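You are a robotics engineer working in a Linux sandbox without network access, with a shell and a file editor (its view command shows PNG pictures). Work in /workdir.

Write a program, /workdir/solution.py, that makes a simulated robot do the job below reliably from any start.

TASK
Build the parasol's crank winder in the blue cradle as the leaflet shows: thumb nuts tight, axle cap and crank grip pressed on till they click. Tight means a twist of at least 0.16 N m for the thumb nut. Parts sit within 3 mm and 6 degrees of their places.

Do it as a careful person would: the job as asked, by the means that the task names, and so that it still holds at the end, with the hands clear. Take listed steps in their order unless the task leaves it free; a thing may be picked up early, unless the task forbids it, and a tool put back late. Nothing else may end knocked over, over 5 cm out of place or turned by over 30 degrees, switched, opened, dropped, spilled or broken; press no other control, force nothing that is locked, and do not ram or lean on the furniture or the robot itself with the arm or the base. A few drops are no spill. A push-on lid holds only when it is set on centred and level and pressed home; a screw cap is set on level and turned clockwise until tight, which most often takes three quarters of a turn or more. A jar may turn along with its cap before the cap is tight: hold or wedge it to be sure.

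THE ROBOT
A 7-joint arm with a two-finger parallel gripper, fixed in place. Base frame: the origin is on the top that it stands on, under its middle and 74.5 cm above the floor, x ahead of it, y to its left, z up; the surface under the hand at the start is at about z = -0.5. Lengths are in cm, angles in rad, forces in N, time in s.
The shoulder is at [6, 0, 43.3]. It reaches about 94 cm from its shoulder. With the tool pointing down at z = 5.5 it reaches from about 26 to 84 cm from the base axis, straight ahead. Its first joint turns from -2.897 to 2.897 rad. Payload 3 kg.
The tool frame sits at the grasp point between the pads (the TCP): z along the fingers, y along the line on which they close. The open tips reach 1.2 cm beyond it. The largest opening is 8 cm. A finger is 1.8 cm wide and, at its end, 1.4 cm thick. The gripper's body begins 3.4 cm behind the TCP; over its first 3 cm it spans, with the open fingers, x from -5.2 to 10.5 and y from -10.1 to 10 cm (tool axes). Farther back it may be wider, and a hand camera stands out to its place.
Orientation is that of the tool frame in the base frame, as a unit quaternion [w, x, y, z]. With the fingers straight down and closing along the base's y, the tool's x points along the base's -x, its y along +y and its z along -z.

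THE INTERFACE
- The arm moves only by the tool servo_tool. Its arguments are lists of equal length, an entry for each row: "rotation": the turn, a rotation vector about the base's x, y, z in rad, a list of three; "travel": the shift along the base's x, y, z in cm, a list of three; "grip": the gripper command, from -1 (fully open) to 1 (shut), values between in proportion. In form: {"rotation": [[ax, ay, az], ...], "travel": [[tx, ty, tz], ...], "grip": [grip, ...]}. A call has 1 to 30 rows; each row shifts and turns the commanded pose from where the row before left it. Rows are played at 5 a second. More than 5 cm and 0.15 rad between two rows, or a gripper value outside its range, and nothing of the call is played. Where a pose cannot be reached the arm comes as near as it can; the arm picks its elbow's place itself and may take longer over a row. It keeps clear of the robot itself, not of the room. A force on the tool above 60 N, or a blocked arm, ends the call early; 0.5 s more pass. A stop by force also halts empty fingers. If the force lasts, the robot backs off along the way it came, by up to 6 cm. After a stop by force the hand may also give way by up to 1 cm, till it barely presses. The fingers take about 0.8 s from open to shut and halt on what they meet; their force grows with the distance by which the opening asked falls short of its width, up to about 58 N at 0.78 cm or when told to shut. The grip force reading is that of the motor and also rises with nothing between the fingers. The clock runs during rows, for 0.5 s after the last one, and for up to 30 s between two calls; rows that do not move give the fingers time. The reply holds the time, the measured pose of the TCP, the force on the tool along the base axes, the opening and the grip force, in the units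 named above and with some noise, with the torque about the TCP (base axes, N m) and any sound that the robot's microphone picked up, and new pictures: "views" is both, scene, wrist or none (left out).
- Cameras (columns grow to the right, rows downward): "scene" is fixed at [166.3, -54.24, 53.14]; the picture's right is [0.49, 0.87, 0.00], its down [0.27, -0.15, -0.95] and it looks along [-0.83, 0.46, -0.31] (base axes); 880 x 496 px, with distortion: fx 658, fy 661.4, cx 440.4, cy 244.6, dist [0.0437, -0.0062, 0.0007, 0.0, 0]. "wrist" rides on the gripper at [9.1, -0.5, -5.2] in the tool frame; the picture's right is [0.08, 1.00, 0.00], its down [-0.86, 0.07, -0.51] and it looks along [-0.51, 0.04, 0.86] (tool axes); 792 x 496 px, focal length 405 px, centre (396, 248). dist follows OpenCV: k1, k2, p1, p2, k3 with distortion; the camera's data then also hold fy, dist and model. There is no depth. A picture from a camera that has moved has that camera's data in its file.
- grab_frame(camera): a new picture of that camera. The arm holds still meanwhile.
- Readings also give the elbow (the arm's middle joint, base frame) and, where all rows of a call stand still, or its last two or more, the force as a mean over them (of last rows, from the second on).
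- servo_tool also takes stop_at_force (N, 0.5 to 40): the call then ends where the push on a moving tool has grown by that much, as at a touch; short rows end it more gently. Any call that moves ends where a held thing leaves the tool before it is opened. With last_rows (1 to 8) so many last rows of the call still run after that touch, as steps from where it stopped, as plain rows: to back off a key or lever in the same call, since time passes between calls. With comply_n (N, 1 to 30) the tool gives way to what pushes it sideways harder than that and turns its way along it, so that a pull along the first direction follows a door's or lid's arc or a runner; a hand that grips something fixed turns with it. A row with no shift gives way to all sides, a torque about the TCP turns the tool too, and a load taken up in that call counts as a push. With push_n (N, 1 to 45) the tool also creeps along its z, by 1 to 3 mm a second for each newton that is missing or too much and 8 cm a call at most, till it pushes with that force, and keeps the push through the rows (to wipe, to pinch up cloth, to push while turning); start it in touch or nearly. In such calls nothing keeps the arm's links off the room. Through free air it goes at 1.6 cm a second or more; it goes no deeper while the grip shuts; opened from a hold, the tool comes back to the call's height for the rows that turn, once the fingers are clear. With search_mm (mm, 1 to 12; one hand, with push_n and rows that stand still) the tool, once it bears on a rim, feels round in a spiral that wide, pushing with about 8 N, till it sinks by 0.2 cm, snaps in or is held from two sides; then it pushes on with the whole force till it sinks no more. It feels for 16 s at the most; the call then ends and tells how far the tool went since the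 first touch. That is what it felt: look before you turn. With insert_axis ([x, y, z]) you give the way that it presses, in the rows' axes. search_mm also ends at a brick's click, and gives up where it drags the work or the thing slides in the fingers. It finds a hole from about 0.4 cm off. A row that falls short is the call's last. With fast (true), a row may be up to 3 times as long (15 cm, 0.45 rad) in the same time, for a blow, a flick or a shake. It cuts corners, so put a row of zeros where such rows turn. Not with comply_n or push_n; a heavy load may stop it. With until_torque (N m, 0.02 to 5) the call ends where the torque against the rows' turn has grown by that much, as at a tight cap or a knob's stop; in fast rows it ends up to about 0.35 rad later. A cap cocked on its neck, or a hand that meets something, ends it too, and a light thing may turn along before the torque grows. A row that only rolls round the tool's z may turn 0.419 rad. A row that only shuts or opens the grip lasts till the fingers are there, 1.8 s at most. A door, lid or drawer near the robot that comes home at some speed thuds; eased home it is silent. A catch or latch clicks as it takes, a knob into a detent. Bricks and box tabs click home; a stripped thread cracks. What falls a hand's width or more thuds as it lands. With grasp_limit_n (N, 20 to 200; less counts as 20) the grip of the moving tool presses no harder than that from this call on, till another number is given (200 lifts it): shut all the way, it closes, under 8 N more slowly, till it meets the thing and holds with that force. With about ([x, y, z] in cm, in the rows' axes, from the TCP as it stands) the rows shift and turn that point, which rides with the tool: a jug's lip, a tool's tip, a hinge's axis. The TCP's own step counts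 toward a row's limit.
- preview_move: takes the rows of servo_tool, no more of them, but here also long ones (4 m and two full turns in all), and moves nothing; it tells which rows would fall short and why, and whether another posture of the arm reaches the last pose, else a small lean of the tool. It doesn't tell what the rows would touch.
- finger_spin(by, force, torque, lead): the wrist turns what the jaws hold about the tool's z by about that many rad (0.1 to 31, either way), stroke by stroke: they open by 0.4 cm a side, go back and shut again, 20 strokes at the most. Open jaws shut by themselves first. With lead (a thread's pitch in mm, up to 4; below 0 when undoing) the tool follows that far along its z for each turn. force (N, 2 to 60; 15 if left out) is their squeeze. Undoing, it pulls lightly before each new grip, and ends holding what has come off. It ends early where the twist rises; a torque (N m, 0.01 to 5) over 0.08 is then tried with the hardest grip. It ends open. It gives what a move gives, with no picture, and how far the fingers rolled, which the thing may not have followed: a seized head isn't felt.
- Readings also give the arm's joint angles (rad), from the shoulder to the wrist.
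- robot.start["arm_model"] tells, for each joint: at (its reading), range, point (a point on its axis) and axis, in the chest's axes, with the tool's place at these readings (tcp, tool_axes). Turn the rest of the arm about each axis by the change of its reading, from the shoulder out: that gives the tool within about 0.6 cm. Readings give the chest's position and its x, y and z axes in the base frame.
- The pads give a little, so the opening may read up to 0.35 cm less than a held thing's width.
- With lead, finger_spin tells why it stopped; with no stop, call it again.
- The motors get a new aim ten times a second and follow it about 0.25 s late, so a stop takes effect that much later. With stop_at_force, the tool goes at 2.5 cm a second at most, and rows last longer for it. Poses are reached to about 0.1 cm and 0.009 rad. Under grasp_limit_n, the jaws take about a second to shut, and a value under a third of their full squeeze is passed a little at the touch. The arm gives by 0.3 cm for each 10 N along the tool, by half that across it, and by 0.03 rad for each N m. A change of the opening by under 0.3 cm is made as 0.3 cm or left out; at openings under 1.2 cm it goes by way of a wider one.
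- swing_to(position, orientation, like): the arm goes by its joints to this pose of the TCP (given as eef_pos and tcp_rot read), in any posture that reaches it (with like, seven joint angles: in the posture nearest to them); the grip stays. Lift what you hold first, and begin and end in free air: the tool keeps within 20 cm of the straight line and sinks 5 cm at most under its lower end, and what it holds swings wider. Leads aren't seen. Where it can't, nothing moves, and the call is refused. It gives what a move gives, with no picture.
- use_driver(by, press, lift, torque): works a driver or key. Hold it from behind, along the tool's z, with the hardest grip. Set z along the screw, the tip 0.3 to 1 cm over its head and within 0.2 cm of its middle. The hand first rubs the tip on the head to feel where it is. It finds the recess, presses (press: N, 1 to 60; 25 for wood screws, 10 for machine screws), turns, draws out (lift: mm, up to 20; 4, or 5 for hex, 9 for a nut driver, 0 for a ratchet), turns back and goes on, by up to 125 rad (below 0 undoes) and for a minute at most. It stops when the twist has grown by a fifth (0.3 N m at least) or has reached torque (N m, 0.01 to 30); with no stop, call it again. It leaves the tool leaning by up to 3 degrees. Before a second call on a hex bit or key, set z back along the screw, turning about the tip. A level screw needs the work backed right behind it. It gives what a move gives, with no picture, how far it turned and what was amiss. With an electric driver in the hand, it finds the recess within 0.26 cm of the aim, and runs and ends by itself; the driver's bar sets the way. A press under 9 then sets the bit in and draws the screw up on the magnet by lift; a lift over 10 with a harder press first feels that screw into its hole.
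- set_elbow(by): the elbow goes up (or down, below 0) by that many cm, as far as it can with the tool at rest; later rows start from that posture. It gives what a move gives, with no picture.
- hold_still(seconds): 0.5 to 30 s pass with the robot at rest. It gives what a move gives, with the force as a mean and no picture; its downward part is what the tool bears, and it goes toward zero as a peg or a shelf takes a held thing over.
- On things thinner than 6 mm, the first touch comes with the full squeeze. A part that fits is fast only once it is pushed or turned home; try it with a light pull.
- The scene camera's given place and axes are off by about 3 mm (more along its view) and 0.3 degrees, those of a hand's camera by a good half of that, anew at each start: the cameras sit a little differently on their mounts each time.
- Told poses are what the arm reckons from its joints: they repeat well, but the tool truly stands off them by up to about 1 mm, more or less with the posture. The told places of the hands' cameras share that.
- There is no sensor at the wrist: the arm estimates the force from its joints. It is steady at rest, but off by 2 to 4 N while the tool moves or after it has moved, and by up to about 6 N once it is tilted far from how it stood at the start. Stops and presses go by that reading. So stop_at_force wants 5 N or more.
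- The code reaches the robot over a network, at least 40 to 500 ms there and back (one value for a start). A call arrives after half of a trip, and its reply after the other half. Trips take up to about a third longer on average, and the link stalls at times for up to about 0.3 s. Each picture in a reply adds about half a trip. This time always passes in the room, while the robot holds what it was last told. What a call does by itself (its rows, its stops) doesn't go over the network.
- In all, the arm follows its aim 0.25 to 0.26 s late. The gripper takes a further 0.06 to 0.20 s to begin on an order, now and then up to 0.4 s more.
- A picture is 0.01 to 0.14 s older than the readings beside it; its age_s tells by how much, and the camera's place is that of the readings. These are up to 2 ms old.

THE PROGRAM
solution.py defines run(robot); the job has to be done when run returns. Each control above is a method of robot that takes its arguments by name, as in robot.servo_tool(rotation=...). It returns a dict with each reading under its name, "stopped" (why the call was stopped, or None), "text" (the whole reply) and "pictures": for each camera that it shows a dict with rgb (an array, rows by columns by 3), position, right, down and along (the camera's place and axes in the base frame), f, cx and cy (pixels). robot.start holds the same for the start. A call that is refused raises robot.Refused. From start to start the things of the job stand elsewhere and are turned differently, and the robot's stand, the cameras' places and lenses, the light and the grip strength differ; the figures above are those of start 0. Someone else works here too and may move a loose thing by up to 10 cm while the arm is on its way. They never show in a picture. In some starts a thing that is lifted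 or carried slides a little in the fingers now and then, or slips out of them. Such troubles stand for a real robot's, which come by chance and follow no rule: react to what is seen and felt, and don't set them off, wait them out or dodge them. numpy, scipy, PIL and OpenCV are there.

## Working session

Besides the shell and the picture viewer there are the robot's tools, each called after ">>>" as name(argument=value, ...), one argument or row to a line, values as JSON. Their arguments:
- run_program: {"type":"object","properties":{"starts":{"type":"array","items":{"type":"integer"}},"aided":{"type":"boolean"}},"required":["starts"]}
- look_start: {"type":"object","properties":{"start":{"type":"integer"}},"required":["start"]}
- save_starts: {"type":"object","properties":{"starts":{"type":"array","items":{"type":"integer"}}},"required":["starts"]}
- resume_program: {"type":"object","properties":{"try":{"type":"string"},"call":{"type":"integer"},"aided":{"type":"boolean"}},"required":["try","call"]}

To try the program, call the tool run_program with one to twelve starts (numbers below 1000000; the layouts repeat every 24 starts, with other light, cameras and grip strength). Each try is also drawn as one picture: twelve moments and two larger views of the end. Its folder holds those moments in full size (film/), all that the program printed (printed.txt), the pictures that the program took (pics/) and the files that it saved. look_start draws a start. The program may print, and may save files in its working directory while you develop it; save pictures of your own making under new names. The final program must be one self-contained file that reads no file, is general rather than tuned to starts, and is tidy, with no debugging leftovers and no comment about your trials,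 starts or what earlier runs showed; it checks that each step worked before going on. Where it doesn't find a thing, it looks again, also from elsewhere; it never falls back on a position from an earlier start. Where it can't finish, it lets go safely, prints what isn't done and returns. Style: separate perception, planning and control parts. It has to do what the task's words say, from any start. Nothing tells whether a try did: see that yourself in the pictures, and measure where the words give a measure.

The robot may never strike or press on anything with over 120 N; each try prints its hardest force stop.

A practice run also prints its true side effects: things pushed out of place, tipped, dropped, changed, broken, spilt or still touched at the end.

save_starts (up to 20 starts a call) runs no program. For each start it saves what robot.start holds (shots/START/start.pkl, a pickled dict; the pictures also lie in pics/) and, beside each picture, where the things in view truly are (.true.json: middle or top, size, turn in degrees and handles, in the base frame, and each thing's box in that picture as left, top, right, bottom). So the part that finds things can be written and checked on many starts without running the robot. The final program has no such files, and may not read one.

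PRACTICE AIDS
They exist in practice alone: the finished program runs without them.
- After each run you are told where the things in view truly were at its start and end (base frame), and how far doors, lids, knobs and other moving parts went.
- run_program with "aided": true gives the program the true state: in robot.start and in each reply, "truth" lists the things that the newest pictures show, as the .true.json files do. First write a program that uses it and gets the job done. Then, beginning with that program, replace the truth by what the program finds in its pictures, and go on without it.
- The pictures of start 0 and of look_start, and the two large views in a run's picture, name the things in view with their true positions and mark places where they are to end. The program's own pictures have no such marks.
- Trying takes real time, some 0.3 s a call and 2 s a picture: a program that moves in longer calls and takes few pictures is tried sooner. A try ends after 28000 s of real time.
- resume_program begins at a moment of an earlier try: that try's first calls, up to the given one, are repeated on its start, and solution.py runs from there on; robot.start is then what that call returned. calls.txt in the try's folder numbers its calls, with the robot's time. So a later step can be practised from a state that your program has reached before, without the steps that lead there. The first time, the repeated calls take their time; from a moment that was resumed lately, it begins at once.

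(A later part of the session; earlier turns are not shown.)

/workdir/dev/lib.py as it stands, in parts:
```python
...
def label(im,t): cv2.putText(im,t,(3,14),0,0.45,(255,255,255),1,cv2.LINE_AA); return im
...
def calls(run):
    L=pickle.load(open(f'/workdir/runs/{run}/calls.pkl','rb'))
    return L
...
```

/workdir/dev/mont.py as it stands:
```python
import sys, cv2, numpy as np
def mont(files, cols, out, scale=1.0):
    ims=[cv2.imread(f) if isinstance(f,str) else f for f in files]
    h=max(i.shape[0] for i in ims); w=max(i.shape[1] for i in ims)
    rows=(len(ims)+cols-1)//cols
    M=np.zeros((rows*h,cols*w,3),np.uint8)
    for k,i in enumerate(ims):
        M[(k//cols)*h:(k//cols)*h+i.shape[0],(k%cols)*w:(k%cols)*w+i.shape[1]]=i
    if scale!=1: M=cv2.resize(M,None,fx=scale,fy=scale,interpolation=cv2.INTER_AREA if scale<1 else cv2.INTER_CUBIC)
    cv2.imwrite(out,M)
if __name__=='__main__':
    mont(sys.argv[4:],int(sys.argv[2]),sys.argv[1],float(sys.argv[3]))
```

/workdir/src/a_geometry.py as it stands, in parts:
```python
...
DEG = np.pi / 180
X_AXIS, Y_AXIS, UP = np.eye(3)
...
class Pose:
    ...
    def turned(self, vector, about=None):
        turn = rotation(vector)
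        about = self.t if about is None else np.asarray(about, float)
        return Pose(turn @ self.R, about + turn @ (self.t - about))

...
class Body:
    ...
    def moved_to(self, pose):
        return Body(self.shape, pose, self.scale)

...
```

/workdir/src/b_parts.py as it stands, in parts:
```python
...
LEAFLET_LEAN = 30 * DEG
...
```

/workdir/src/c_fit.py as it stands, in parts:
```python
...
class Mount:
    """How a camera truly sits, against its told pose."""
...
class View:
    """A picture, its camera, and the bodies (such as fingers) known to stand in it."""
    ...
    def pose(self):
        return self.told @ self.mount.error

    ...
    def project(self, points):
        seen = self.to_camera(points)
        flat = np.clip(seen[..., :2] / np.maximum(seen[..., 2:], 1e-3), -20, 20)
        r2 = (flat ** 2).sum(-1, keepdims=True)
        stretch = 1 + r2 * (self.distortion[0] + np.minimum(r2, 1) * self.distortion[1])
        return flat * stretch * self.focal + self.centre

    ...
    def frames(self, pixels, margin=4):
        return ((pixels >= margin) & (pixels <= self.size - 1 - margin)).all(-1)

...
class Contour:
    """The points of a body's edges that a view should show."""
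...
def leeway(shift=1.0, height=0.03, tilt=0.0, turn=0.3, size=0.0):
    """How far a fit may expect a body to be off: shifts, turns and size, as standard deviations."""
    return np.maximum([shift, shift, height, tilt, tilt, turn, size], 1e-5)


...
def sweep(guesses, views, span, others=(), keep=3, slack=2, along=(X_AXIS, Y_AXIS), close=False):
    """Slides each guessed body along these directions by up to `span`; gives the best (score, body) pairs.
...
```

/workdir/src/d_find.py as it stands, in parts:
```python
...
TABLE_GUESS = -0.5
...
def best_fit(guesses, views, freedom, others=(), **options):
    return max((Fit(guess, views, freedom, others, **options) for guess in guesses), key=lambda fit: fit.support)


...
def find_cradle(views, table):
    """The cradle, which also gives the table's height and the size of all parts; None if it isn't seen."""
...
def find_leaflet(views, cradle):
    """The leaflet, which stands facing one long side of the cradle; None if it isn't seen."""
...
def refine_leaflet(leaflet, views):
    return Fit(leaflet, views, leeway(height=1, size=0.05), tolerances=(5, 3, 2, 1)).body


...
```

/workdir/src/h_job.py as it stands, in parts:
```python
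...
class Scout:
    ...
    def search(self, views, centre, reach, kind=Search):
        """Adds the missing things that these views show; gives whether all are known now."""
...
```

```bash
cd /workdir
cat dev/lib.py | head -80; ls runs/052_start2401/pics | head -8; head -c 1500 runs/052_start2401/calls.txt; cat runs/052_start2401/pics/$(ls runs/052_start2401/pics | grep json | sed -n 5p); ls shots/100 shots/100/pics
```

```text
import glob as _g, sys, pickle, json, time
for _f in sorted(_g.glob('/workdir/src/*.py')):
    exec(compile(open(_f).read(),_f,'exec'))
sys.path.insert(0,'/workdir/dev')
from mont import mont
np.set_printoptions(suppress=True,precision=3,linewidth=200)
def overlay(view,bodies,size=400,others=(),zoom=1.15,centre=None,half=None,flip=True,dots=True):
    b=bodies[0]; c=view.project(b.middle if centre is None else centre); h=half or max(20,b.radius/view.pixel_size(b.middle)*zoom)
    k=size/(2*h); M=np.array([[k,0,size/2-k*c[0]],[0,k,size/2-k*c[1]]])
    im=cv2.warpAffine(view.rgb[...,::-1],M,(size,size),flags=cv2.INTER_CUBIC); im=(255*(im/255.)**0.7).astype(np.uint8)
    for b in bodies if dots else []:
        ct=Contour(b,view,[o for o in [*bodies,*others] if o is not b],spacing=max(1.5,5/k))
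        if len(ct)==0: continue
        off,w=ct.match(3,0.6)
        for p,ww in zip(ct.pixels@M[:,:2].T+M[:,2],w):
            cv2.circle(im,tuple(np.round(p*16).astype(int)),12,(0,255,255) if ww>0.4 else (255,0,255),-1,cv2.LINE_AA,4)
    return np.ascontiguousarray(im[::-1,::-1]) if flip else im
def label(im,t): cv2.putText(im,t,(3,14),0,0.45,(255,255,255),1,cv2.LINE_AA); return im
def shot(s):
    d=pickle.load(open(f'/workdir/shots/{s}/start.pkl','rb'))
    t=json.load(open(f'/workdir/shots/{s}/pics/000_scene.true.json'))['things']; return d,t
def calls(run):
    L=pickle.load(open(f'/workdir/runs/{run}/calls.pkl','rb'))
    return L
def views_of(run,mount=None,pick=None):
    """wrist views (and scene views) of a recorded run"""
    mount=mount or Mount(); W=[]; S=[]; n=0
    for name,kw,r in calls(run):
        if 'eef_pos' in r:
            q=r['tcp_rot']; T=Pose(Rotation.from_quat([*q[1:],q[0]]).as_matrix(),r['eef_pos']); op=r['opening']
        if name!='grab_frame': continue
        n+=1
        if pick is not None and n not in pick: continue
        p=dict(r['pictures'][kw['camera']]); p['rgb']=cv2.imdecode(p['rgb'],1)
        if kw['camera']=='wrist':
            v=View(p,mount,T,[Body(jaws(round(op,1)),T)]); W.append(v)
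        else: v=View(p,Mount()); S.append(v)
        v.truth=r.get('truth'); v.n=n
    return W,S
000_scene.json
000_scene.png
000_wrist.json
000_wrist.png
001_wrist.json
001_wrist.png
002_scene.json
002_scene.png
1 0.1 s grab_frame
2 0.2 s grab_frame
3 0.5 s preview_move
4 2.3 s servo_tool
5 2.4 s grab_frame
6 2.5 s preview_move
7 4.0 s servo_tool
8 4.1 s grab_frame
9 4.2 s preview_move
10 5.8 s servo_tool
11 5.8 s grab_frame
12 14.3 s preview_move
13 18.3 s servo_tool
14 18.4 s grab_frame
15 18.6 s preview_move
16 20.8 s servo_tool
17 20.8 s grab_frame
18 21.0 s preview_move
19 23.0 s servo_tool
20 23.1 s grab_frame
21 23.3 s preview_move
22 26.6 s servo_tool
23 26.7 s grab_frame
24 26.9 s preview_move
25 30.1 s servo_tool
26 30.1 s grab_frame
27 32.7 s preview_move
28 34.5 s servo_tool
29 35.4 s set_elbow
30 37.6 s swing_to
31 37.7 s grab_frame
32 37.8 s preview_move
33 39.0 s servo_tool
34 39.0 s grab_frame
35 39.1 s preview_move
36 43.1 s servo_tool
37 43.2 s grab_frame
38 43.3 s preview_move
39 48.5 s servo_tool
40 49.3 s set_elbow
41 49.4 s grab_frame
42 49.6 s preview_move
43 56.2 s servo_tool
44 58.6 s servo_tool
45 58.7 s grab_frame
46 58.8 s preview_move
47 60.8 s servo_tool
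48 60.8 s grab_frame
49 60.9 s preview_move
50 63.1 s servo_tool
51 63.1 s grab_frame
52 63.3 s preview_move
53 65.4 s servo_tool
54 65.5 s grab_frame
55 65.6 s preview_move
56 69.4 s servo_tool
57 69.4 s grab_frame
58 69.5 s preview_move
59 72.1 s servo_tool
60 73.1 s set_elbow
61 73.2 s grab_frame
62 73.3 s preview_move
63 79.1 s servo_tool
64 79.1 s grab_frame
65 109.2 s preview_move
66 115.8 s servo_tool
67 116.8 s servo_tool
68 117.6 s set_elbow
69 119.7 s swing_to
70 119.7 s grab_frame
71 120.1 s p{"position": [33.99, 2.65, 47.13], "right": [0.1761, 0.9843, 0.01], "down": [0.7701, -0.144, 0.6215], "along": [0.6132, -0.1018, -0.7833], "f": 329.2, "cx": 396.0, "cy": 248.0, "age_s": 0.122}shots/100:
pics
start.pkl

shots/100/pics:
000_scene.json
000_scene.png
000_scene.true.json
000_wrist.json
000_wrist.png
000_wrist.true.json
```

```bash
cd /workdir && cat src/c_fit.py; grep -n "def find_leaflet" -B2 -A45 src/d_find.py
```

```text
# ======================================================================================
# Perception: matching drawings to pictures
# ======================================================================================

HUES = {  # hue from, hue to (degrees), least saturation
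    "red": (-35, 29, 0.3), "wood": (18, 52, 0.18), "brass": (35, 72, 0.35),
    "green": (95, 165, 0.16), "blue": (-175, -100, 0.2)}


class Mount:
    """How a camera truly sits, against its told pose."""

    def __init__(self):
        self.error = Pose()


class View:
    """A picture, its camera, and the bodies (such as fingers) known to stand in it."""

    DIRECTIONS = 12

    def __init__(self, picture, mount, tool=None, blockers=()):
        self.rgb = np.ascontiguousarray(picture["rgb"], np.uint8)
        axes = np.column_stack([picture[name] for name in ("right", "down", "along")])
        self.told = Pose(Rotation.from_matrix(axes).as_matrix(), picture["position"])
        self.focal = np.array([picture["f"], picture.get("fy", picture["f"])], float)
        self.centre = np.array([picture["cx"], picture["cy"]], float) - 0.5
        self.distortion = np.array(picture.get("dist", (0, 0)), float)[:2]
        self.size = np.array(self.rgb.shape[1::-1])
        self.mount, self.tool, self.blockers = mount, tool, list(blockers)

    @property
    def pose(self):
        return self.told @ self.mount.error

    def to_camera(self, points):
        pose = self.pose
        return (np.asarray(points, float) - pose.t) @ pose.R

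    def project(self, points):
        seen = self.to_camera(points)
        flat = np.clip(seen[..., :2] / np.maximum(seen[..., 2:], 1e-3), -20, 20)
        r2 = (flat ** 2).sum(-1, keepdims=True)
        stretch = 1 + r2 * (self.distortion[0] + np.minimum(r2, 1) * self.distortion[1])
        return flat * stretch * self.focal + self.centre

    def at_height(self, pixels, z):
        """Where the rays through these pixels come down to a height."""
        flat = (np.asarray(pixels, float) - self.centre) / self.focal
        r2 = (flat ** 2).sum(-1, keepdims=True)
        flat = flat / (1 + r2 * (self.distortion[0] + r2 * self.distortion[1]))
        pose = self.pose
        rays = np.concatenate([flat, np.ones_like(r2)], -1) @ pose.R.T
        return pose.t + rays * (z - pose.t[2]) / np.minimum(rays[..., 2:], -1e-3)

    def frames(self, pixels, margin=4):
        return ((pixels >= margin) & (pixels <= self.size - 1 - margin)).all(-1)

    def pixel_size(self, point):
        return max(self.to_camera(point)[2], 3.0) / self.focal[0]

    def shows(self, points, bodies=()):
        """Which points are in the picture and not hidden."""
        points, eye = np.atleast_2d(points), self.pose.t
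        shown = self.frames(self.project(points))
        rays = unit(points - eye)
        for body in bodies:
            offset = body.middle - eye
            near = np.flatnonzero(shown & (offset @ offset - (rays @ offset) ** 2 < body.radius ** 2))
            if len(near):
                shown[near] = ~body.shape.hides(body.local(points[near]), body.local(eye))
        return shown

    def covered_by(self, bodies, margin=4):
        """A mask of the pixels that these bodies take up."""
        mask = np.zeros(self.rgb.shape[:2], np.uint8)
        for body in bodies:
            for solid in body.shape.solids:
                corners = body(solid.rings.reshape(-1, 3))
                corners = corners[self.to_camera(corners)[:, 2] > 1]
                if len(corners) > 2:
                    cv2.fillConvexPoly(mask, cv2.convexHull(np.round(self.project(corners)).astype(np.int32)), 1)
        return cv2.dilate(mask, np.ones((2 * margin + 1,) * 2, np.uint8))

    @cached_property
    def paints(self):
        """For each paint, how much each pixel looks like it (0 to 255), judged against the grey of the table."""
        colour = np.log(cv2.GaussianBlur(self.rgb, (0, 0), 0.8) + np.float32(8))
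        tint = cv2.transform(colour, np.array([[1, -0.5, -0.5], [0, 0.866, -0.866], [1 / 3] * 3], np.float32))
        coarse = np.ascontiguousarray(tint[4::8, 4::8])
        grey = np.zeros(2)
        for reach in (0.35, 0.2, 0.12):
            plain = np.linalg.norm(coarse[..., :2] - grey, axis=2) < reach
            grey = np.median(coarse[plain][:, :2], axis=0) if plain.any() else grey
        chroma = tint[..., :2] - grey.astype(np.float32)
        hue, saturation = np.arctan2(chroma[..., 1], chroma[..., 0]) / DEG, np.linalg.norm(chroma, axis=2)
        masks = {paint: (hue > low) & (hue < high) & (saturation > least) for paint, (low, high, least) in HUES.items()}
        table = np.where(plain, coarse[..., 2], np.percentile(coarse[..., 2], 60))
        lightness = tint[..., 2] - cv2.resize(ndimage.median_filter(table, 21), tuple(self.size))
        masks["black"] = np.clip(-lightness / 0.25 - 0.4, 0, 1) * (saturation < 0.2)
        edgy = cv2.morphologyEx(self.edge_maps(2).max(0), cv2.MORPH_CLOSE, np.ones((11, 11), np.uint8))
        masks["pale"] = np.clip(edgy / 160, 0, 1) * (saturation < 0.25)
        return {paint: (255 * mask).astype(np.uint8) for paint, mask in masks.items()}

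    @lru_cache(maxsize=8)
    def gradients(self):
        """Colour slopes along columns and rows, in units of the picture's grain."""
        mix = np.array([[0.33, 0.45, 0.22], [0.5, -0.5, 0], [0.22, 0.22, -0.44]], np.float32)
        image = cv2.GaussianBlur(cv2.transform(np.log(self.rgb + np.float32(30)), mix), (0, 0), 0.8)
        across = cv2.Scharr(image, cv2.CV_32F, 1, 0) / 32
        down = cv2.Scharr(image, cv2.CV_32F, 0, 1) / 32
        grain = max(1.5 * float(np.median(np.linalg.norm(across[::3, ::3], axis=2))), 0.002)
        return across / grain, down / grain

    @cached_property
    def edges(self):
        """For each pixel, how sure it is that it lies on an edge, and that edge's direction (both 0 to 255)."""
        across, down = self.gradients()
        xx, xy, yy = (cv2.GaussianBlur(np.einsum("ijk,ijk->ij", a, b), (0, 0), 0.7)
                      for a, b in ((across, across), (across, down), (down, down)))
        strength = np.sqrt(np.sqrt((xx - yy) ** 2 + 4 * xy ** 2))
        ridge = np.maximum(strength - cv2.blur(strength, (9, 9)) * 0.7, 0)
        sure = 255 * ridge ** 2 / (ridge ** 2 + 2.0 ** 2)
        direction = np.round(np.arctan2(2 * xy, xx - yy) / (2 * np.pi) * 256).astype(int)
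        return np.round(sure).astype(np.uint8), direction.astype(np.uint8)

    @lru_cache(maxsize=16)
    def edge_maps(self, slack):
        """For each direction, how sure an edge lies within `slack` pixels (0 to 255)."""
        (sure, direction), maps = self.edges, []
        for k in range(self.DIRECTIONS):
            off = wrap((np.arange(256) / 256 - k / self.DIRECTIONS) * np.pi, np.pi)
            layer = sure * cv2.LUT(direction, np.exp(-0.5 * (off / (15 * DEG)) ** 2).astype(np.float32))
            maps.append(cv2.GaussianBlur(cv2.dilate(layer.astype(np.uint8), disc(slack)), (0, 0), 0.5 * slack + 0.2))
        return np.array(maps)


class Contour:
    """The points of a body's edges that a view should show."""

    def __init__(self, body, view, others=(), spacing=2.5):
        self.view = view
        self.edge, self.share = body.shape.contour(
            body.local(view.pose.t), spacing * view.pixel_size(body.middle) / body.scale)
        start, end = body.shape.edges[self.edge, 0], body.shape.edges[self.edge, 1]
        points = start + (end - start) * self.share[:, None]
        blockers = [blocker for blocker in view.blockers if blocker.shape is not body.shape]
        shown = view.shows(body(points), [body, *others, *blockers]) if len(points) else np.zeros(0, bool)
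        self.edge, self.share, self.points = self.edge[shown], self.share[shown], points[shown]
        self.pixels = view.project(body(self.points))
        self.tangents = unit(view.project(body(self.points + 0.01 * unit(end - start)[shown])) - self.pixels)
        self.normals = self.tangents[:, ::-1] * (1, -1)

    def __len__(self):
        return len(self.points)

    def find_edges(self, reach):
        """The picture's strongest edges across the contour: their offsets in pixels, and strengths."""
        steps = np.arange(-reach, reach + 0.01, 0.5)
        line = self.pixels[:, None] + self.normals[:, None] * steps[:, None]
        across, down = (
            sum(cv2.remap(slopes, (line + self.tangents[:, None] * side).astype(np.float32), None, cv2.INTER_CUBIC)
                for side in (-1.2, 0, 1.2)) / 3
            for slopes in self.view.gradients())

        def slope(way):
            return np.linalg.norm(across * way[:, None, :1] + down * way[:, None, 1:], axis=2)

        strength = slope(self.normals)
        before, here, after = strength[:, :-2], strength[:, 1:-1], strength[:, 2:]
        peak = (here > before) & (here >= after) & (here > 2 * slope(self.tangents)[:, 1:-1])
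        offsets = steps[1:-1] + 0.25 * (before - after) / np.minimum(before - 2 * here + after, -1e-9)
        best = np.argsort(-here * peak, axis=1)[:, :4]
        return np.take_along_axis(offsets * peak, best, 1), np.take_along_axis(here * peak, best, 1)

    def match(self, reach, tolerance):
        """For each point, the offset to its likeliest edge and how much that counts (0 to 1)."""
        offsets, strengths = self.find_edges(reach)
        best = np.argmax(strengths / (1 + (offsets / (1.5 * tolerance)) ** 2) ** 2, axis=1)[:, None]
        offset, strength = (np.take_along_axis(a, best, 1)[:, 0] for a in (offsets, strengths))
        return offset, strength ** 4 / (strength ** 4 + 3.0 ** 4) / (1 + (offset / (2 * tolerance)) ** 2) ** 2

    def pull(self, world_points):
        """How the offset across the contour grows, in pixels, as each point moves in the base frame."""
        seen = self.view.to_camera(world_points)
        flat = self.normals * self.view.focal / seen[:, 2:]
        return np.c_[flat, -(flat * seen[:, :2]).sum(1) / seen[:, 2]] @ self.view.pose.R.T


def paint_share(body, views, others=()):
    """How much of what the views should show of a body has its paint."""
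    points, values = body(body.shape.bulk), []
    for view in views:
        blockers = [blocker for blocker in view.blockers if blocker.shape is not body.shape]
        columns, rows = np.round(view.project(points[view.shows(points, [*others, *blockers])])).astype(int).T
        values.extend(view.paints[body.shape.paint][rows, columns] / 255)
    return float(np.mean(values)) if values else 0.0


def leeway(shift=1.0, height=0.03, tilt=0.0, turn=0.3, size=0.0):
    """How far a fit may expect a body to be off: shifts, turns and size, as standard deviations."""
    return np.maximum([shift, shift, height, tilt, tilt, turn, size], 1e-5)


class Fit:
    """A body's pose refined until its edges lie on those of the pictures.

    With `mount`, the error of that camera's seat is refined along with it; the views must then be
    from well-spread tool poses, each of which may be a little off by itself.
    """

    PIXEL_NOISE = 1.5
    MOUNT_LEEWAY = np.repeat([0.05, 0.15 * DEG], 3)
    POSTURE_LEEWAY = 0.0012  # for each cm between the tool and the body

    def __init__(self, body, views, freedom, others=(), mount=None, axes=None, tolerances=(3, 2, 1.2, 0.8, 0.6, 0.6)):
        self.body, self.views, self.others, self.mount = body, views, others, mount
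        self.axes = np.eye(3) if axes is None else axes
        spread = np.array(freedom, float)
        if mount:
            distances = [np.linalg.norm(view.tool.t - body.middle) for view in views]
            spread = np.r_[spread, self.MOUNT_LEEWAY, self.POSTURE_LEEWAY * np.repeat(distances, 3)]
        self.moved = np.zeros(len(spread))
        for tolerance in tolerances:
            rows, offsets, weights = self._measure(tolerance)
            self.count = len(weights)
            self.support = float(weights.mean()) if self.count else 0.0
            weights = weights / self.PIXEL_NOISE ** 2
            covariance = np.linalg.inv((rows.T * weights) @ rows + np.diag(spread ** -2))
            self._apply(covariance @ ((rows.T * weights) @ offsets - self.moved / spread ** 2))

    @cached_property
    def score(self):
        """How sure it is, by edges and by paint, that the body is there (0 to 1)."""
        in_sight = self.count * self.views[0].pixel_size(self.body.middle) / self.body.radius / 2
        uncovered = 2.5 * max(view.shows(self.body(self.body.shape.bulk), self.others).mean() for view in self.views)
        painted = min(0.4 + 1.2 * paint_share(self.body, self.views, self.others), 1.0)
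        mirrors = self.body.shape.paint == "pale"  # bare metal takes on the colours round it
        return self.support * min(1.0, in_sight, uncovered) * (0.85 if mirrors else painted)

    def _measure(self, tolerance):
        rows, offsets, weights = [np.zeros((0, len(self.moved)))], [[]], [[]]
        for k, view in enumerate(self.views):
            own = slice(13 + 3 * k, 16 + 3 * k)
            body = self.body.moved_to(self.body.pose.shifted(self.moved[own])) if self.mount else self.body
            contour = Contour(body, view, self.others)
            if len(contour) < 5:
                continue
            offset, weight = contour.match(2 * tolerance + 2, tolerance)
            points = body(contour.points)
            pull, arms = contour.pull(points), points - body.middle
            row = np.zeros((len(contour), len(self.moved)))
            row[:, :7] = np.c_[pull @ self.axes, np.cross(arms, pull) @ self.axes,
                               ((points - body.pose.t) * pull).sum(1)]
            if self.mount:
                seen_pull = pull @ view.pose.R
                row[:, 7:13] = -np.c_[seen_pull, np.cross(view.to_camera(points), seen_pull)]
                row[:, own] = pull
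            rows.append(row)
            offsets.append(offset)
            weights.append(weight)
        return np.concatenate(rows), np.concatenate(offsets), np.concatenate(weights)

    def _apply(self, step):
        self.moved += step
        pose = self.body.pose.turned(self.axes @ step[3:6], about=self.body.middle).shifted(self.axes @ step[:3])
        self.body = Body(self.body.shape, pose, self.body.scale * (1 + step[6]))
        if self.mount:
            self.mount.error = self.mount.error @ Pose(rotation(step[10:13]), step[7:10])


def sweep(guesses, views, span, others=(), keep=3, slack=2, along=(X_AXIS, Y_AXIS), close=False):
    """Slides each guessed body along these directions by up to `span`; gives the best (score, body) pairs.

    Unless the body is `close` to the camera, its outline is taken to shift as a whole.
    """
    pixel = min(view.pixel_size(guesses[0].middle) for view in views)
    marks = np.arange(-span, span + 1e-9, max(slack * pixel, span / 25))
    shifts = np.array(list(itertools.product(marks - marks.mean(), repeat=len(along))))
    found = []
    for body in guesses:
        total, count = np.zeros(len(shifts)), 0
        for view in views:
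            contour = Contour(body, view, others, spacing=max(2.0, body.radius / view.pixel_size(body.middle) / 9))
            if len(contour) < 8:
                continue
            anchors = body(contour.points if close else body.shape.middle[None])[:, None]
            slide = view.project(anchors + shifts @ along) - view.project(anchors)
            layer = np.round(np.arctan2(contour.normals[:, 1], contour.normals[:, 0]) / np.pi * View.DIRECTIONS)
            spots = np.round(contour.pixels).astype(int) @ (1, view.size[0])
            spots += layer.astype(int) % View.DIRECTIONS * view.size.prod()
            steps = np.round(slide).astype(int) @ (1, view.size[0])
            total += view.edge_maps(slack).take(spots[:, None] + steps, mode="clip").sum(0)
            count += len(contour)
        best = np.argmax(total)
        found.append((total[best] / 255 / (count + 5), body.moved_to(body.pose.shifted(shifts[best] @ along))))
    return sorted(found, key=lambda pair: -pair[0])[:keep]
111-
112-
113:def find_leaflet(views, cradle):
114-    """The leaflet, which stands facing one long side of the cradle; None if it isn't seen."""
115-    guesses = [Body(LEAFLET, cradle.pose @ Pose.at(yaw=side + yaw) @ Pose.at(x, y), size)
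116-               for side in (0, np.pi) for yaw in np.arange(-18, 19, 4) * DEG
117-               for x in (-9, -3, 3, 9) for y in (16, 22) for size in (0.95, 1.02, 1.09, 1.16)]
118-    guesses = [body for _, body in sweep(guesses, views, 4, keep=8, slack=5)]
119-    fit = best_fit(guesses, views, leeway(shift=3, size=0.1), tolerances=(8, 6, 4, 3, 2, 1.5, 1))
120-    return fit.body if fit.support > 0.35 else None
121-
122-
123-def refine_leaflet(leaflet, views):
124-    return Fit(leaflet, views, leeway(height=1, size=0.05), tolerances=(5, 3, 2, 1)).body
125-
126-
127-class Scene:
128-    """What is known of the table: the fixed things, the loose parts, and those already built in."""
129-
130-    def __init__(self):
131-        self.cradle = self.leaflet = None
132-        self.loose, self.built = [], []
133-        self.mirages = []  # bodies that are known not to be there
134-
135-    @property
136-    def table(self):
137-        return self.cradle.pose.t[2] if self.cradle else TABLE_GUESS
138-
139-    @property
140-    def scale(self):
141-        return self.cradle.scale
142-
143-    def bodies(self, but=()):
144-        return [b for b in (self.cradle, self.leaflet, *self.loose, *self.built) if b and b not in but]
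145-
146-    def fixed(self, shape):
147-        return next((body for body in (self.cradle, *self.built) if body.shape is shape), None)
148-
149-    def against_cradle(self, body):
150-        """Whether a body has fallen over, on or right beside the cradle."""
151-        across = np.abs(self.cradle.local(body(body.shape.bulk)))[:, :2]
152-        return body.tilt > 12 * DEG and (across < CRADLE.high[:2] + 0.8).all(1).any()
153-
154-    def table_outline(self):
155-        """Points that are surely on the table, whose edges run about along the leaflet's, judged by what is on it."""
156-        points = self.leaflet.pose.inv([np.zeros(3), *[body.middle for body in self.bodies()]])
157-        low, high = points.min(0), points.max(0)
158-        corners = [(side, depth + 0.08 * abs(side - across), 0)
```

```bash
cd /workdir && cat > dev/v50.py <<'E'
exec(open('/workdir/dev/lib.py').read())
import glob,re
run=sys.argv[1]
fs=sorted(glob.glob(f'runs/{run}/pics/*_wrist.json'))
mount=Mount()
def load(f):
    p=json.load(open(f)); p['rgb']=cv2.imread(f[:-4]+'png')[...,::-1]
    return View(p,mount)
V=[load(f) for f in fs[1:12]]
cr=find_cradle(V[1:4],TABLE_GUESS); lf=find_leaflet(V[1:4],cr); lf=refine_leaflet(lf,V)
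print(cr.pose.t,lf.pose.t,lf.pose.yaw/DEG,lf.scale)
# call numbers of the pictures
cl=[l.split() for l in open(f'runs/{run}/calls.txt') if 'grab_frame' in l]
for f in fs[1:]:
    n=int(re.search(r'(\d+)_wrist',f).group(1)); v=load(f)
    c=Contour(lf,v)
    if len(c)<60: continue
    gs=[lf.moved_to(lf.pose.turned(UP*a*DEG)) for a in (-4,-2,0,2,4)]
    gs=[b for _,b in sweep(gs,[v],2,keep=3,slack=3)]+[lf]
    fit=best_fit(gs,[v],leeway(shift=1.5,turn=0.06),tolerances=(8,5,3,2,1))
    if fit.support>0.45: print(n,cl[n-1][:2],fit.count,round(fit.support,2),(fit.body.pose.t-lf.pose.t).round(1),round((fit.body.pose.yaw-lf.pose.yaw)/DEG,1),v.pose.t.round(0))
E
python3 dev/v50.py 052_start2401 | awk 'NR==1 || NR%1==0' | head -150
```

```text
[48.121 14.042 -1.123] [52.734 -7.985 -0.141] -149.5246572256409 1.016281486969636
1 ['1', '0.1'] 667 0.84 [0.1 0.  0. ] -0.2 [43. -6. 36.]
5 ['11', '5.8'] 742 0.86 [-0. -0.  0.] -0.1 [34.  3. 47.]
8 ['20', '23.1'] 425 0.94 [-0.2  0.2  0. ] -0.3 [32.  9. 47.]
12 ['34', '39.0'] 142 0.98 [-0.1  0.1 -0. ] -0.1 [30. 15. 47.]
16 ['48', '60.8'] 569 0.76 [ 0.  -0.3 -0. ] -0.3 [45. 25. 21.]
20 ['61', '73.2'] 580 0.9 [-0.  -0.1 -0. ] -0.1 [42. 17. 31.]
23 ['74', '129.1'] 365 0.51 [-0.8 -0.3  0. ] -0.1 [36. 11. 21.]
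30 ['124', '208.2'] 1002 0.88 [-0.6 -0.5 -0. ] -0.5 [59. 16. 21.]
36 ['164', '264.0'] 766 0.92 [-0.5 -0.6 -0. ] -0.4 [44. 24. 27.]
40 ['207', '323.2'] 587 0.91 [-0.5 -0.5 -0. ] -0.5 [37. 33. 27.]
44 ['232', '360.6'] 1775 0.77 [-0.6 -0.4 -0. ] -0.5 [ 48. -18.  27.]
49 ['254', '387.7'] 399 0.71 [-0.2 -0.2 -0. ] -0.3 [ 14. -37.  27.]
64 ['338', '501.6'] 794 0.99 [-0.1  0.3  0. ] -0.1 [65. -0. 27.]
68 ['366', '549.0'] 421 0.76 [0.2 0.2 0. ] -0.4 [60. 25. 27.]
72 ['397', '593.7'] 718 0.91 [ 0.2 -0.3 -0. ] -0.3 [70. 14. 27.]
84 ['504', '821.4'] 428 0.52 [-0.7 -0.6 -0. ] -0.8 [ 23. -32.  19.]
89 ['544', '868.6'] 547 0.69 [ 0.4 -0.2  0.1] -0.4 [ 35. -12.  19.]Traceback (most recent call last):
  File "/workdir/dev/v50.py", line 21, in <module>
    if fit.support>0.45: print(n,cl[n-1][:2],fit.count,round(fit.support,2),(fit.body.pose.t-lf.pose.t).round(1),round((fit.body.pose.yaw-lf.pose.yaw)/DEG,1),v.pose.t.round(0))
                                 ~~^^^^^
IndexError: list index out of range
```

```bash
cd /workdir && cat > dev/v51.py <<'E'
exec(open('/workdir/dev/lib.py').read())
import glob,re
ims=[]
for run in sorted(glob.glob('runs/05[24]_*')):
    fs=sorted(glob.glob(f'{run}/pics/*_wrist.json'))
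    mount=Mount()
    def load(f):
        p=json.load(open(f)); p['rgb']=cv2.imread(f[:-4]+'png')[...,::-1]
        return View(p,mount)
    V=[load(f) for f in fs[1:24]]
    cr=find_cradle(V[1:4],TABLE_GUESS); lf=cr and find_leaflet(V[1:4],cr)
    if not lf: print(run,'none'); continue
    lf=refine_leaflet(lf,V[1:4])
    W,H=480,344
    u,w=np.meshgrid(np.linspace(-20,20,W),np.linspace(28.65,0,H))
    P=lf(np.stack([u,w*np.sin(LEAFLET_LEAN),0.45+w*np.cos(LEAFLET_LEAN)],-1))
    v=max(V[1:4],key=lambda v:v.frames(v.project(P)).mean()-0.001*np.linalg.norm(v.project(lf.middle)-(396,120))/10)
    im=cv2.remap(v.rgb[...,::-1],v.project(P).astype(np.float32),None,cv2.INTER_CUBIC)
    ims.append(label(np.ascontiguousarray(im),run[-4:]))
while len(ims)%4: ims.append(ims[0]*0)
cv2.imwrite('view/leaflets.png',np.vstack([np.hstack(ims[i:i+4]) for i in range(0,len(ims),4)]))
E
python3 dev/v51.py
```

```text
(no output)
```

```bash
cd /workdir && ls runs/052_start2401/pics | grep png | tr '\n' ' ' | head -c 1500; echo; grep -c grab_frame runs/052_start2401/calls.txt; sed -i 's/cl\[n-1\]\[:2\]/fs.index(f)/; s/fit.support>0.45/fit.support>0.3/' dev/v50.py && python3 dev/v50.py 052_start2401 | tail -n +17
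```

```text
000_scene.png 000_wrist.png 001_wrist.png 002_scene.png 005_wrist.png 008_wrist.png 012_wrist.png 016_wrist.png 020_wrist.png 023_wrist.png 027_wrist.png 030_wrist.png 036_wrist.png 040_wrist.png 044_wrist.png 049_wrist.png 054_wrist.png 057_wrist.png 061_wrist.png 064_wrist.png 068_wrist.png 072_wrist.png 076_wrist.png 084_wrist.png 089_wrist.png 095_wrist.png 113_wrist.png 117_wrist.png 122_wrist.png 130_wrist.png 144_wrist.png 147_wrist.png 150_wrist.png 154_wrist.png 159_wrist.png 180_wrist.png 185_wrist.png 191_wrist.png 201_wrist.png 232_wrist.png 235_wrist.png 238_wrist.png 241_wrist.png 247_wrist.png 257_wrist.png 265_wrist.png 268_wrist.png 271_wrist.png 274_wrist.png 280_wrist.png 288_wrist.png 299_wrist.png 302_wrist.png 305_wrist.png 309_wrist.png 316_wrist.png 327_wrist.png 339_wrist.png 342_wrist.png 346_wrist.png 349_wrist.png 355_wrist.png 363_wrist.png 371_wrist.png 374_wrist.png 377_wrist.png 382_wrist.png 388_wrist.png 403_wrist.png 407_wrist.png 412_wrist.png 421_wrist.png 436_wrist.png 439_wrist.png 442_wrist.png 445_wrist.png 450_wrist.png 460_wrist.png 495_wrist.png 498_wrist.png 502_wrist.png 505_wrist.png 510_wrist.png 519_wrist.png 549_wrist.png 552_wrist.png 555_wrist.png 558_wrist.png 563_wrist.png 571_wrist.png 593_wrist.png 597_wrist.png 600_wrist.png 603_wrist.png 608_wrist.png 619_wrist.png 630_wrist.png 633_wrist.png 636_wrist.png 640_wrist.png 647_wrist.png 654_wrist.png 680_wrist.png 683_wrist.png 687_wrist.png 690_wrist.png 695_wrist.png 71
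111
84 21 428 0.52 [-0.7 -0.6 -0. ] -0.8 [ 23. -32.  19.]
89 22 547 0.69 [ 0.4 -0.2  0.1] -0.4 [ 35. -12.  19.]
113 24 895 1.0 [-0.5  0.  -0. ] -0.3 [ 52. -11.  22.]
117 25 506 0.96 [-0.   0.2 -0. ] -0.3 [39. -4. 22.]
122 26 1028 0.86 [0.  0.1 0. ] -0.2 [42. -2.  9.]
130 27 528 0.71 [-0.4 -0.4 -0. ] -0.7 [55. 18. 10.]
144 28 758 0.45 [ 0.9  0.3 -0. ] -0.5 [58. 19. 23.]
191 35 108 0.42 [-1.8 -2.1  0. ] 3.5 [ 20. -38.  10.]
201 36 345 0.82 [-2.2 -2.2  0. ] 2.7 [40. 14. 12.]
232 37 308 0.75 [ 0.7 -0.3  0. ] 2.7 [40. 14. 15.]
238 39 969 0.87 [ 0.4 -0.3 -0.1] 2.4 [ 32. -18.  18.]
247 41 763 0.62 [ 1.6 -0.4 -0.1] 2.6 [32. -0. 16.]
268 44 710 0.93 [-0.2 -0.7  0. ] 2.8 [41.  8. 21.]
274 46 136 0.61 [ 0.7 -0.2  0. ] 2.7 [37. 34. 14.]
288 48 318 0.71 [-0.6 -1.2  0. ] 2.7 [40. 14. 19.]
299 49 304 0.69 [ 0.  -0.8 -0. ] 2.7 [40. 14. 20.]
302 50 597 0.82 [ 0.9 -0.7 -0. ] 2.5 [46. 22. 20.]
305 51 164 0.85 [ 0.7 -0.2  0. ] 2.7 [27. 30. 14.]
309 52 329 0.64 [ 0.3 -0.8 -0. ] 2.0 [37. 30. 13.]
363 60 726 0.89 [-0.1 -0.7  0. ] 2.6 [38.  8. 14.]
371 61 554 0.99 [ 0.7 -0.2  0. ] 2.6 [39.  9. 18.]
374 62 690 0.5 [ 0.9 -0.6 -0. ] 2.5 [43. 17. 19.]
377 63 524 0.78 [ 0.9 -0.5 -0. ] 2.5 [57. 28. 21.]
382 64 508 0.78 [ 0.4 -0.7  0. ] 2.4 [73. 23. 21.]
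403 66 233 0.81 [ 0.7 -0.3 -0. ] 2.5 [32. 34. 21.]
421 69 521 0.88 [ 0.6 -0.3  0. ] 3.2 [41. 10. 21.]
436 70 432 0.93 [ 0.5 -0.3  0. ] 3.1 [37.  8. 24.]
439 71 597 0.64 [ 0.9 -0.5 -0.1] 2.8 [40. 22. 24.]
442 72 202 0.61 [ 1.1 -0.3  0. ] 2.2 [65. 26. 13.]
460 75 620 0.82 [ 0.9 -0.7 -0.1] 2.5 [49. 24. 16.]
495 76 898 0.91 [ 0.3 -0.9 -0. ] 2.3 [60. 19. 19.]
549 82 861 0.97 [ 0.3 -0.9  0. ] 2.2 [50. 12. 19.]
558 85 239 0.54 [-0.4 -0.8 -0. ] 2.6 [25.  4. 13.]
563 86 125 0.52 [ 0.2 -0.5  0. ] 0.5 [24.  6. 10.]
571 87 629 0.68 [ 0.9 -0.7 -0. ] 2.3 [44. 21. 20.]
593 88 628 0.5 [ 0.9 -0.6 -0. ] 2.3 [45. 21. 20.]
597 89 901 0.73 [ 0.3 -0.9  0. ] 2.0 [55. 18. 20.]
619 93 611 0.99 [ 0.7 -0.2  0. ] 2.6 [41. 10. 19.]
630 94 428 0.94 [ 0.5 -0.3  0. ] 3.1 [38.  9. 24.]
633 95 620 0.69 [ 0.8 -0.5 -0. ] 2.8 [40. 20. 24.]
636 96 270 0.67 [ 0.1 -0.6  0. ] 1.9 [30. 23. 13.]
654 99 306 0.83 [ 0.6 -0.1 -0. ] 1.9 [56. 14. 19.]
680 100 537 0.96 [ 0.3 -0.8  0. ] 2.2 [56. 14. 22.]
687 102 718 0.68 [ 0.4 -0.5 -0. ] 2.5 [82. -4. 15.]
690 103 154 0.58 [ 0.1  0.8 -0. ] -2.9 [91.  1. 12.]
695 104 433 0.68 [ 0.7 -0.6 -0. ] 2.6 [81. -4. 12.]
710 105 345 0.53 [ 0.9 -0.5  0. ] 2.2 [69. 23. 14.]
716 106 233 0.79 [ 0.4 -0.7  0. ] 2.4 [77. 18. 14.]
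731 108 635 0.62 [ 0.7 -1.1  0.1] 2.4 [45. 21. 15.]
742 109 613 0.93 [ 0.7 -0.7 -0.1] 2.5 [42. 19. 24.]
746 110 1011 0.91 [ 0.4 -0.9 -0. ] 2.4 [51. 15. 24.]
```

View /workdir/view/leaflets.png

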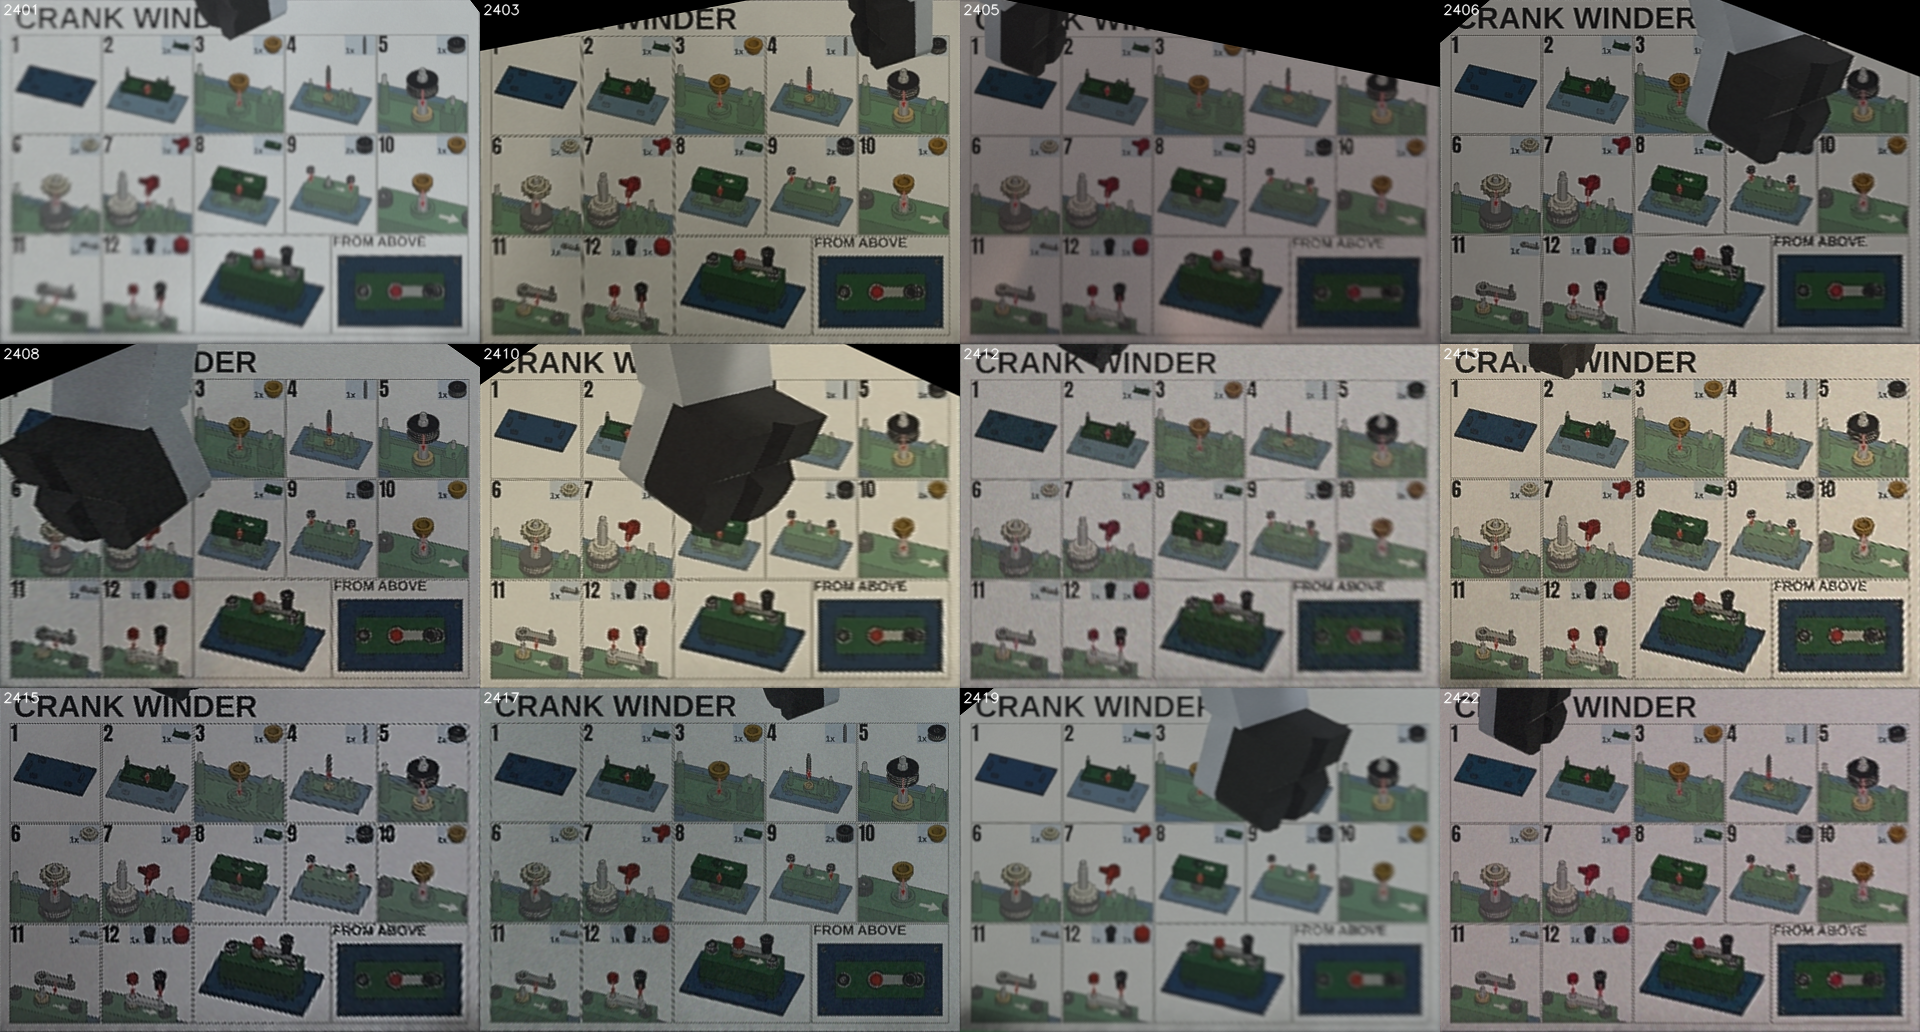

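```bash
cd /workdir && sed -n 144,202p runs/052_start2401/calls.txt | tr '\n' ';'; echo; python3 - <<'E'
import json,cv2,numpy as np
ims=[]
for n in (144,147,150,154,159,180,185,191):
    p=json.load(open(f'runs/052_start2401/pics/{n}_wrist.json')); print(n,p['position'],p['along'])
    im=cv2.resize(cv2.imread(f'runs/052_start2401/pics/{n}_wrist.png'),None,fx=0.6,fy=0.6); cv2.putText(im,str(n),(4,16),0,0.6,(0,255,255),1); ims.append(im)
cv2.imwrite('view/a.png',np.vstack([np.hstack(ims[:4]),np.hstack(ims[4:])]))
E
cat runs/052_start2401/printed.txt | head; ls runs/052_start2401/film
```

```text
144 240.9 s servo_tool;145 243.4 s servo_tool;146 244.9 s servo_tool;147 246.0 s servo_tool;148 246.2 s preview_move;149 248.7 s servo_tool;150 250.2 s set_elbow;151 250.4 s preview_move;152 252.5 s servo_tool;153 253.6 s set_elbow;154 253.6 s grab_frame;155 253.8 s preview_move;156 256.6 s servo_tool;157 257.8 s set_elbow;158 257.8 s grab_frame;159 259.3 s preview_move;160 259.4 s preview_move;161 259.5 s preview_move;162 262.6 s servo_tool;163 263.9 s set_elbow;164 264.0 s grab_frame;165 265.8 s servo_tool;166 266.9 s servo_tool;167 267.9 s servo_tool;168 268.5 s preview_move;169 269.9 s servo_tool;170 276.4 s servo_tool;171 280.0 s servo_tool;172 281.6 s servo_tool;173 281.6 s grab_frame;174 282.8 s servo_tool;175 283.6 s servo_tool;176 284.4 s servo_tool;177 285.1 s servo_tool;178 285.9 s servo_tool;179 288.0 s servo_tool;180 289.8 s servo_tool;181 291.2 s servo_tool;182 292.4 s servo_tool;183 292.6 s preview_move;184 294.1 s servo_tool;185 295.7 s servo_tool;186 297.3 s servo_tool;187 298.3 s servo_tool;188 299.0 s servo_tool;189 299.8 s servo_tool;190 300.6 s servo_tool;191 301.4 s servo_tool;192 303.5 s servo_tool;193 305.3 s servo_tool;194 307.0 s servo_tool;195 308.8 s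 servo_tool;196 310.6 s servo_tool;197 313.1 s servo_tool;198 314.1 s servo_tool;199 314.3 s preview_move;200 315.8 s servo_tool;201 315.8 s grab_frame;202 316.0 s preview_move;
144 [58.19, 19.41, 23.15] [-0.5256, -0.3344, -0.7824]
147 [55.9, 5.11, 23.13] [-0.4594, 0.4211, -0.782]
150 [36.72, 0.33, 12.7] [-0.682, 0.3492, -0.6426]
154 [27.93, -4.82, 12.54] [0.0252, 0.5434, -0.8391]
159 [23.54, 2.03, 10.95] [0.3837, 0.1525, -0.9108]
180 [24.9, -27.69, 13.96] [0.1654, -0.5962, -0.7856]
185 [16.34, -32.37, 11.36] [0.6173, 0.0002, -0.7867]
191 [19.56, -38.06, 9.8] [0.4448, 0.4254, -0.7881]
first thumb nut: it is tight, at 0.32 N m
second thumb nut: it is tight, at 0.24 N m
axle cap: it has clicked
crank grip: it has clicked
The winder is built.
00_0s.png
01_33s.png
02_69s.png
03_142s.png
04_203s.png
05_283s.png
06_353s.png
07_491s.png
08_676s.png
09_846s.png
10_990s.png
11_1102s.png
```

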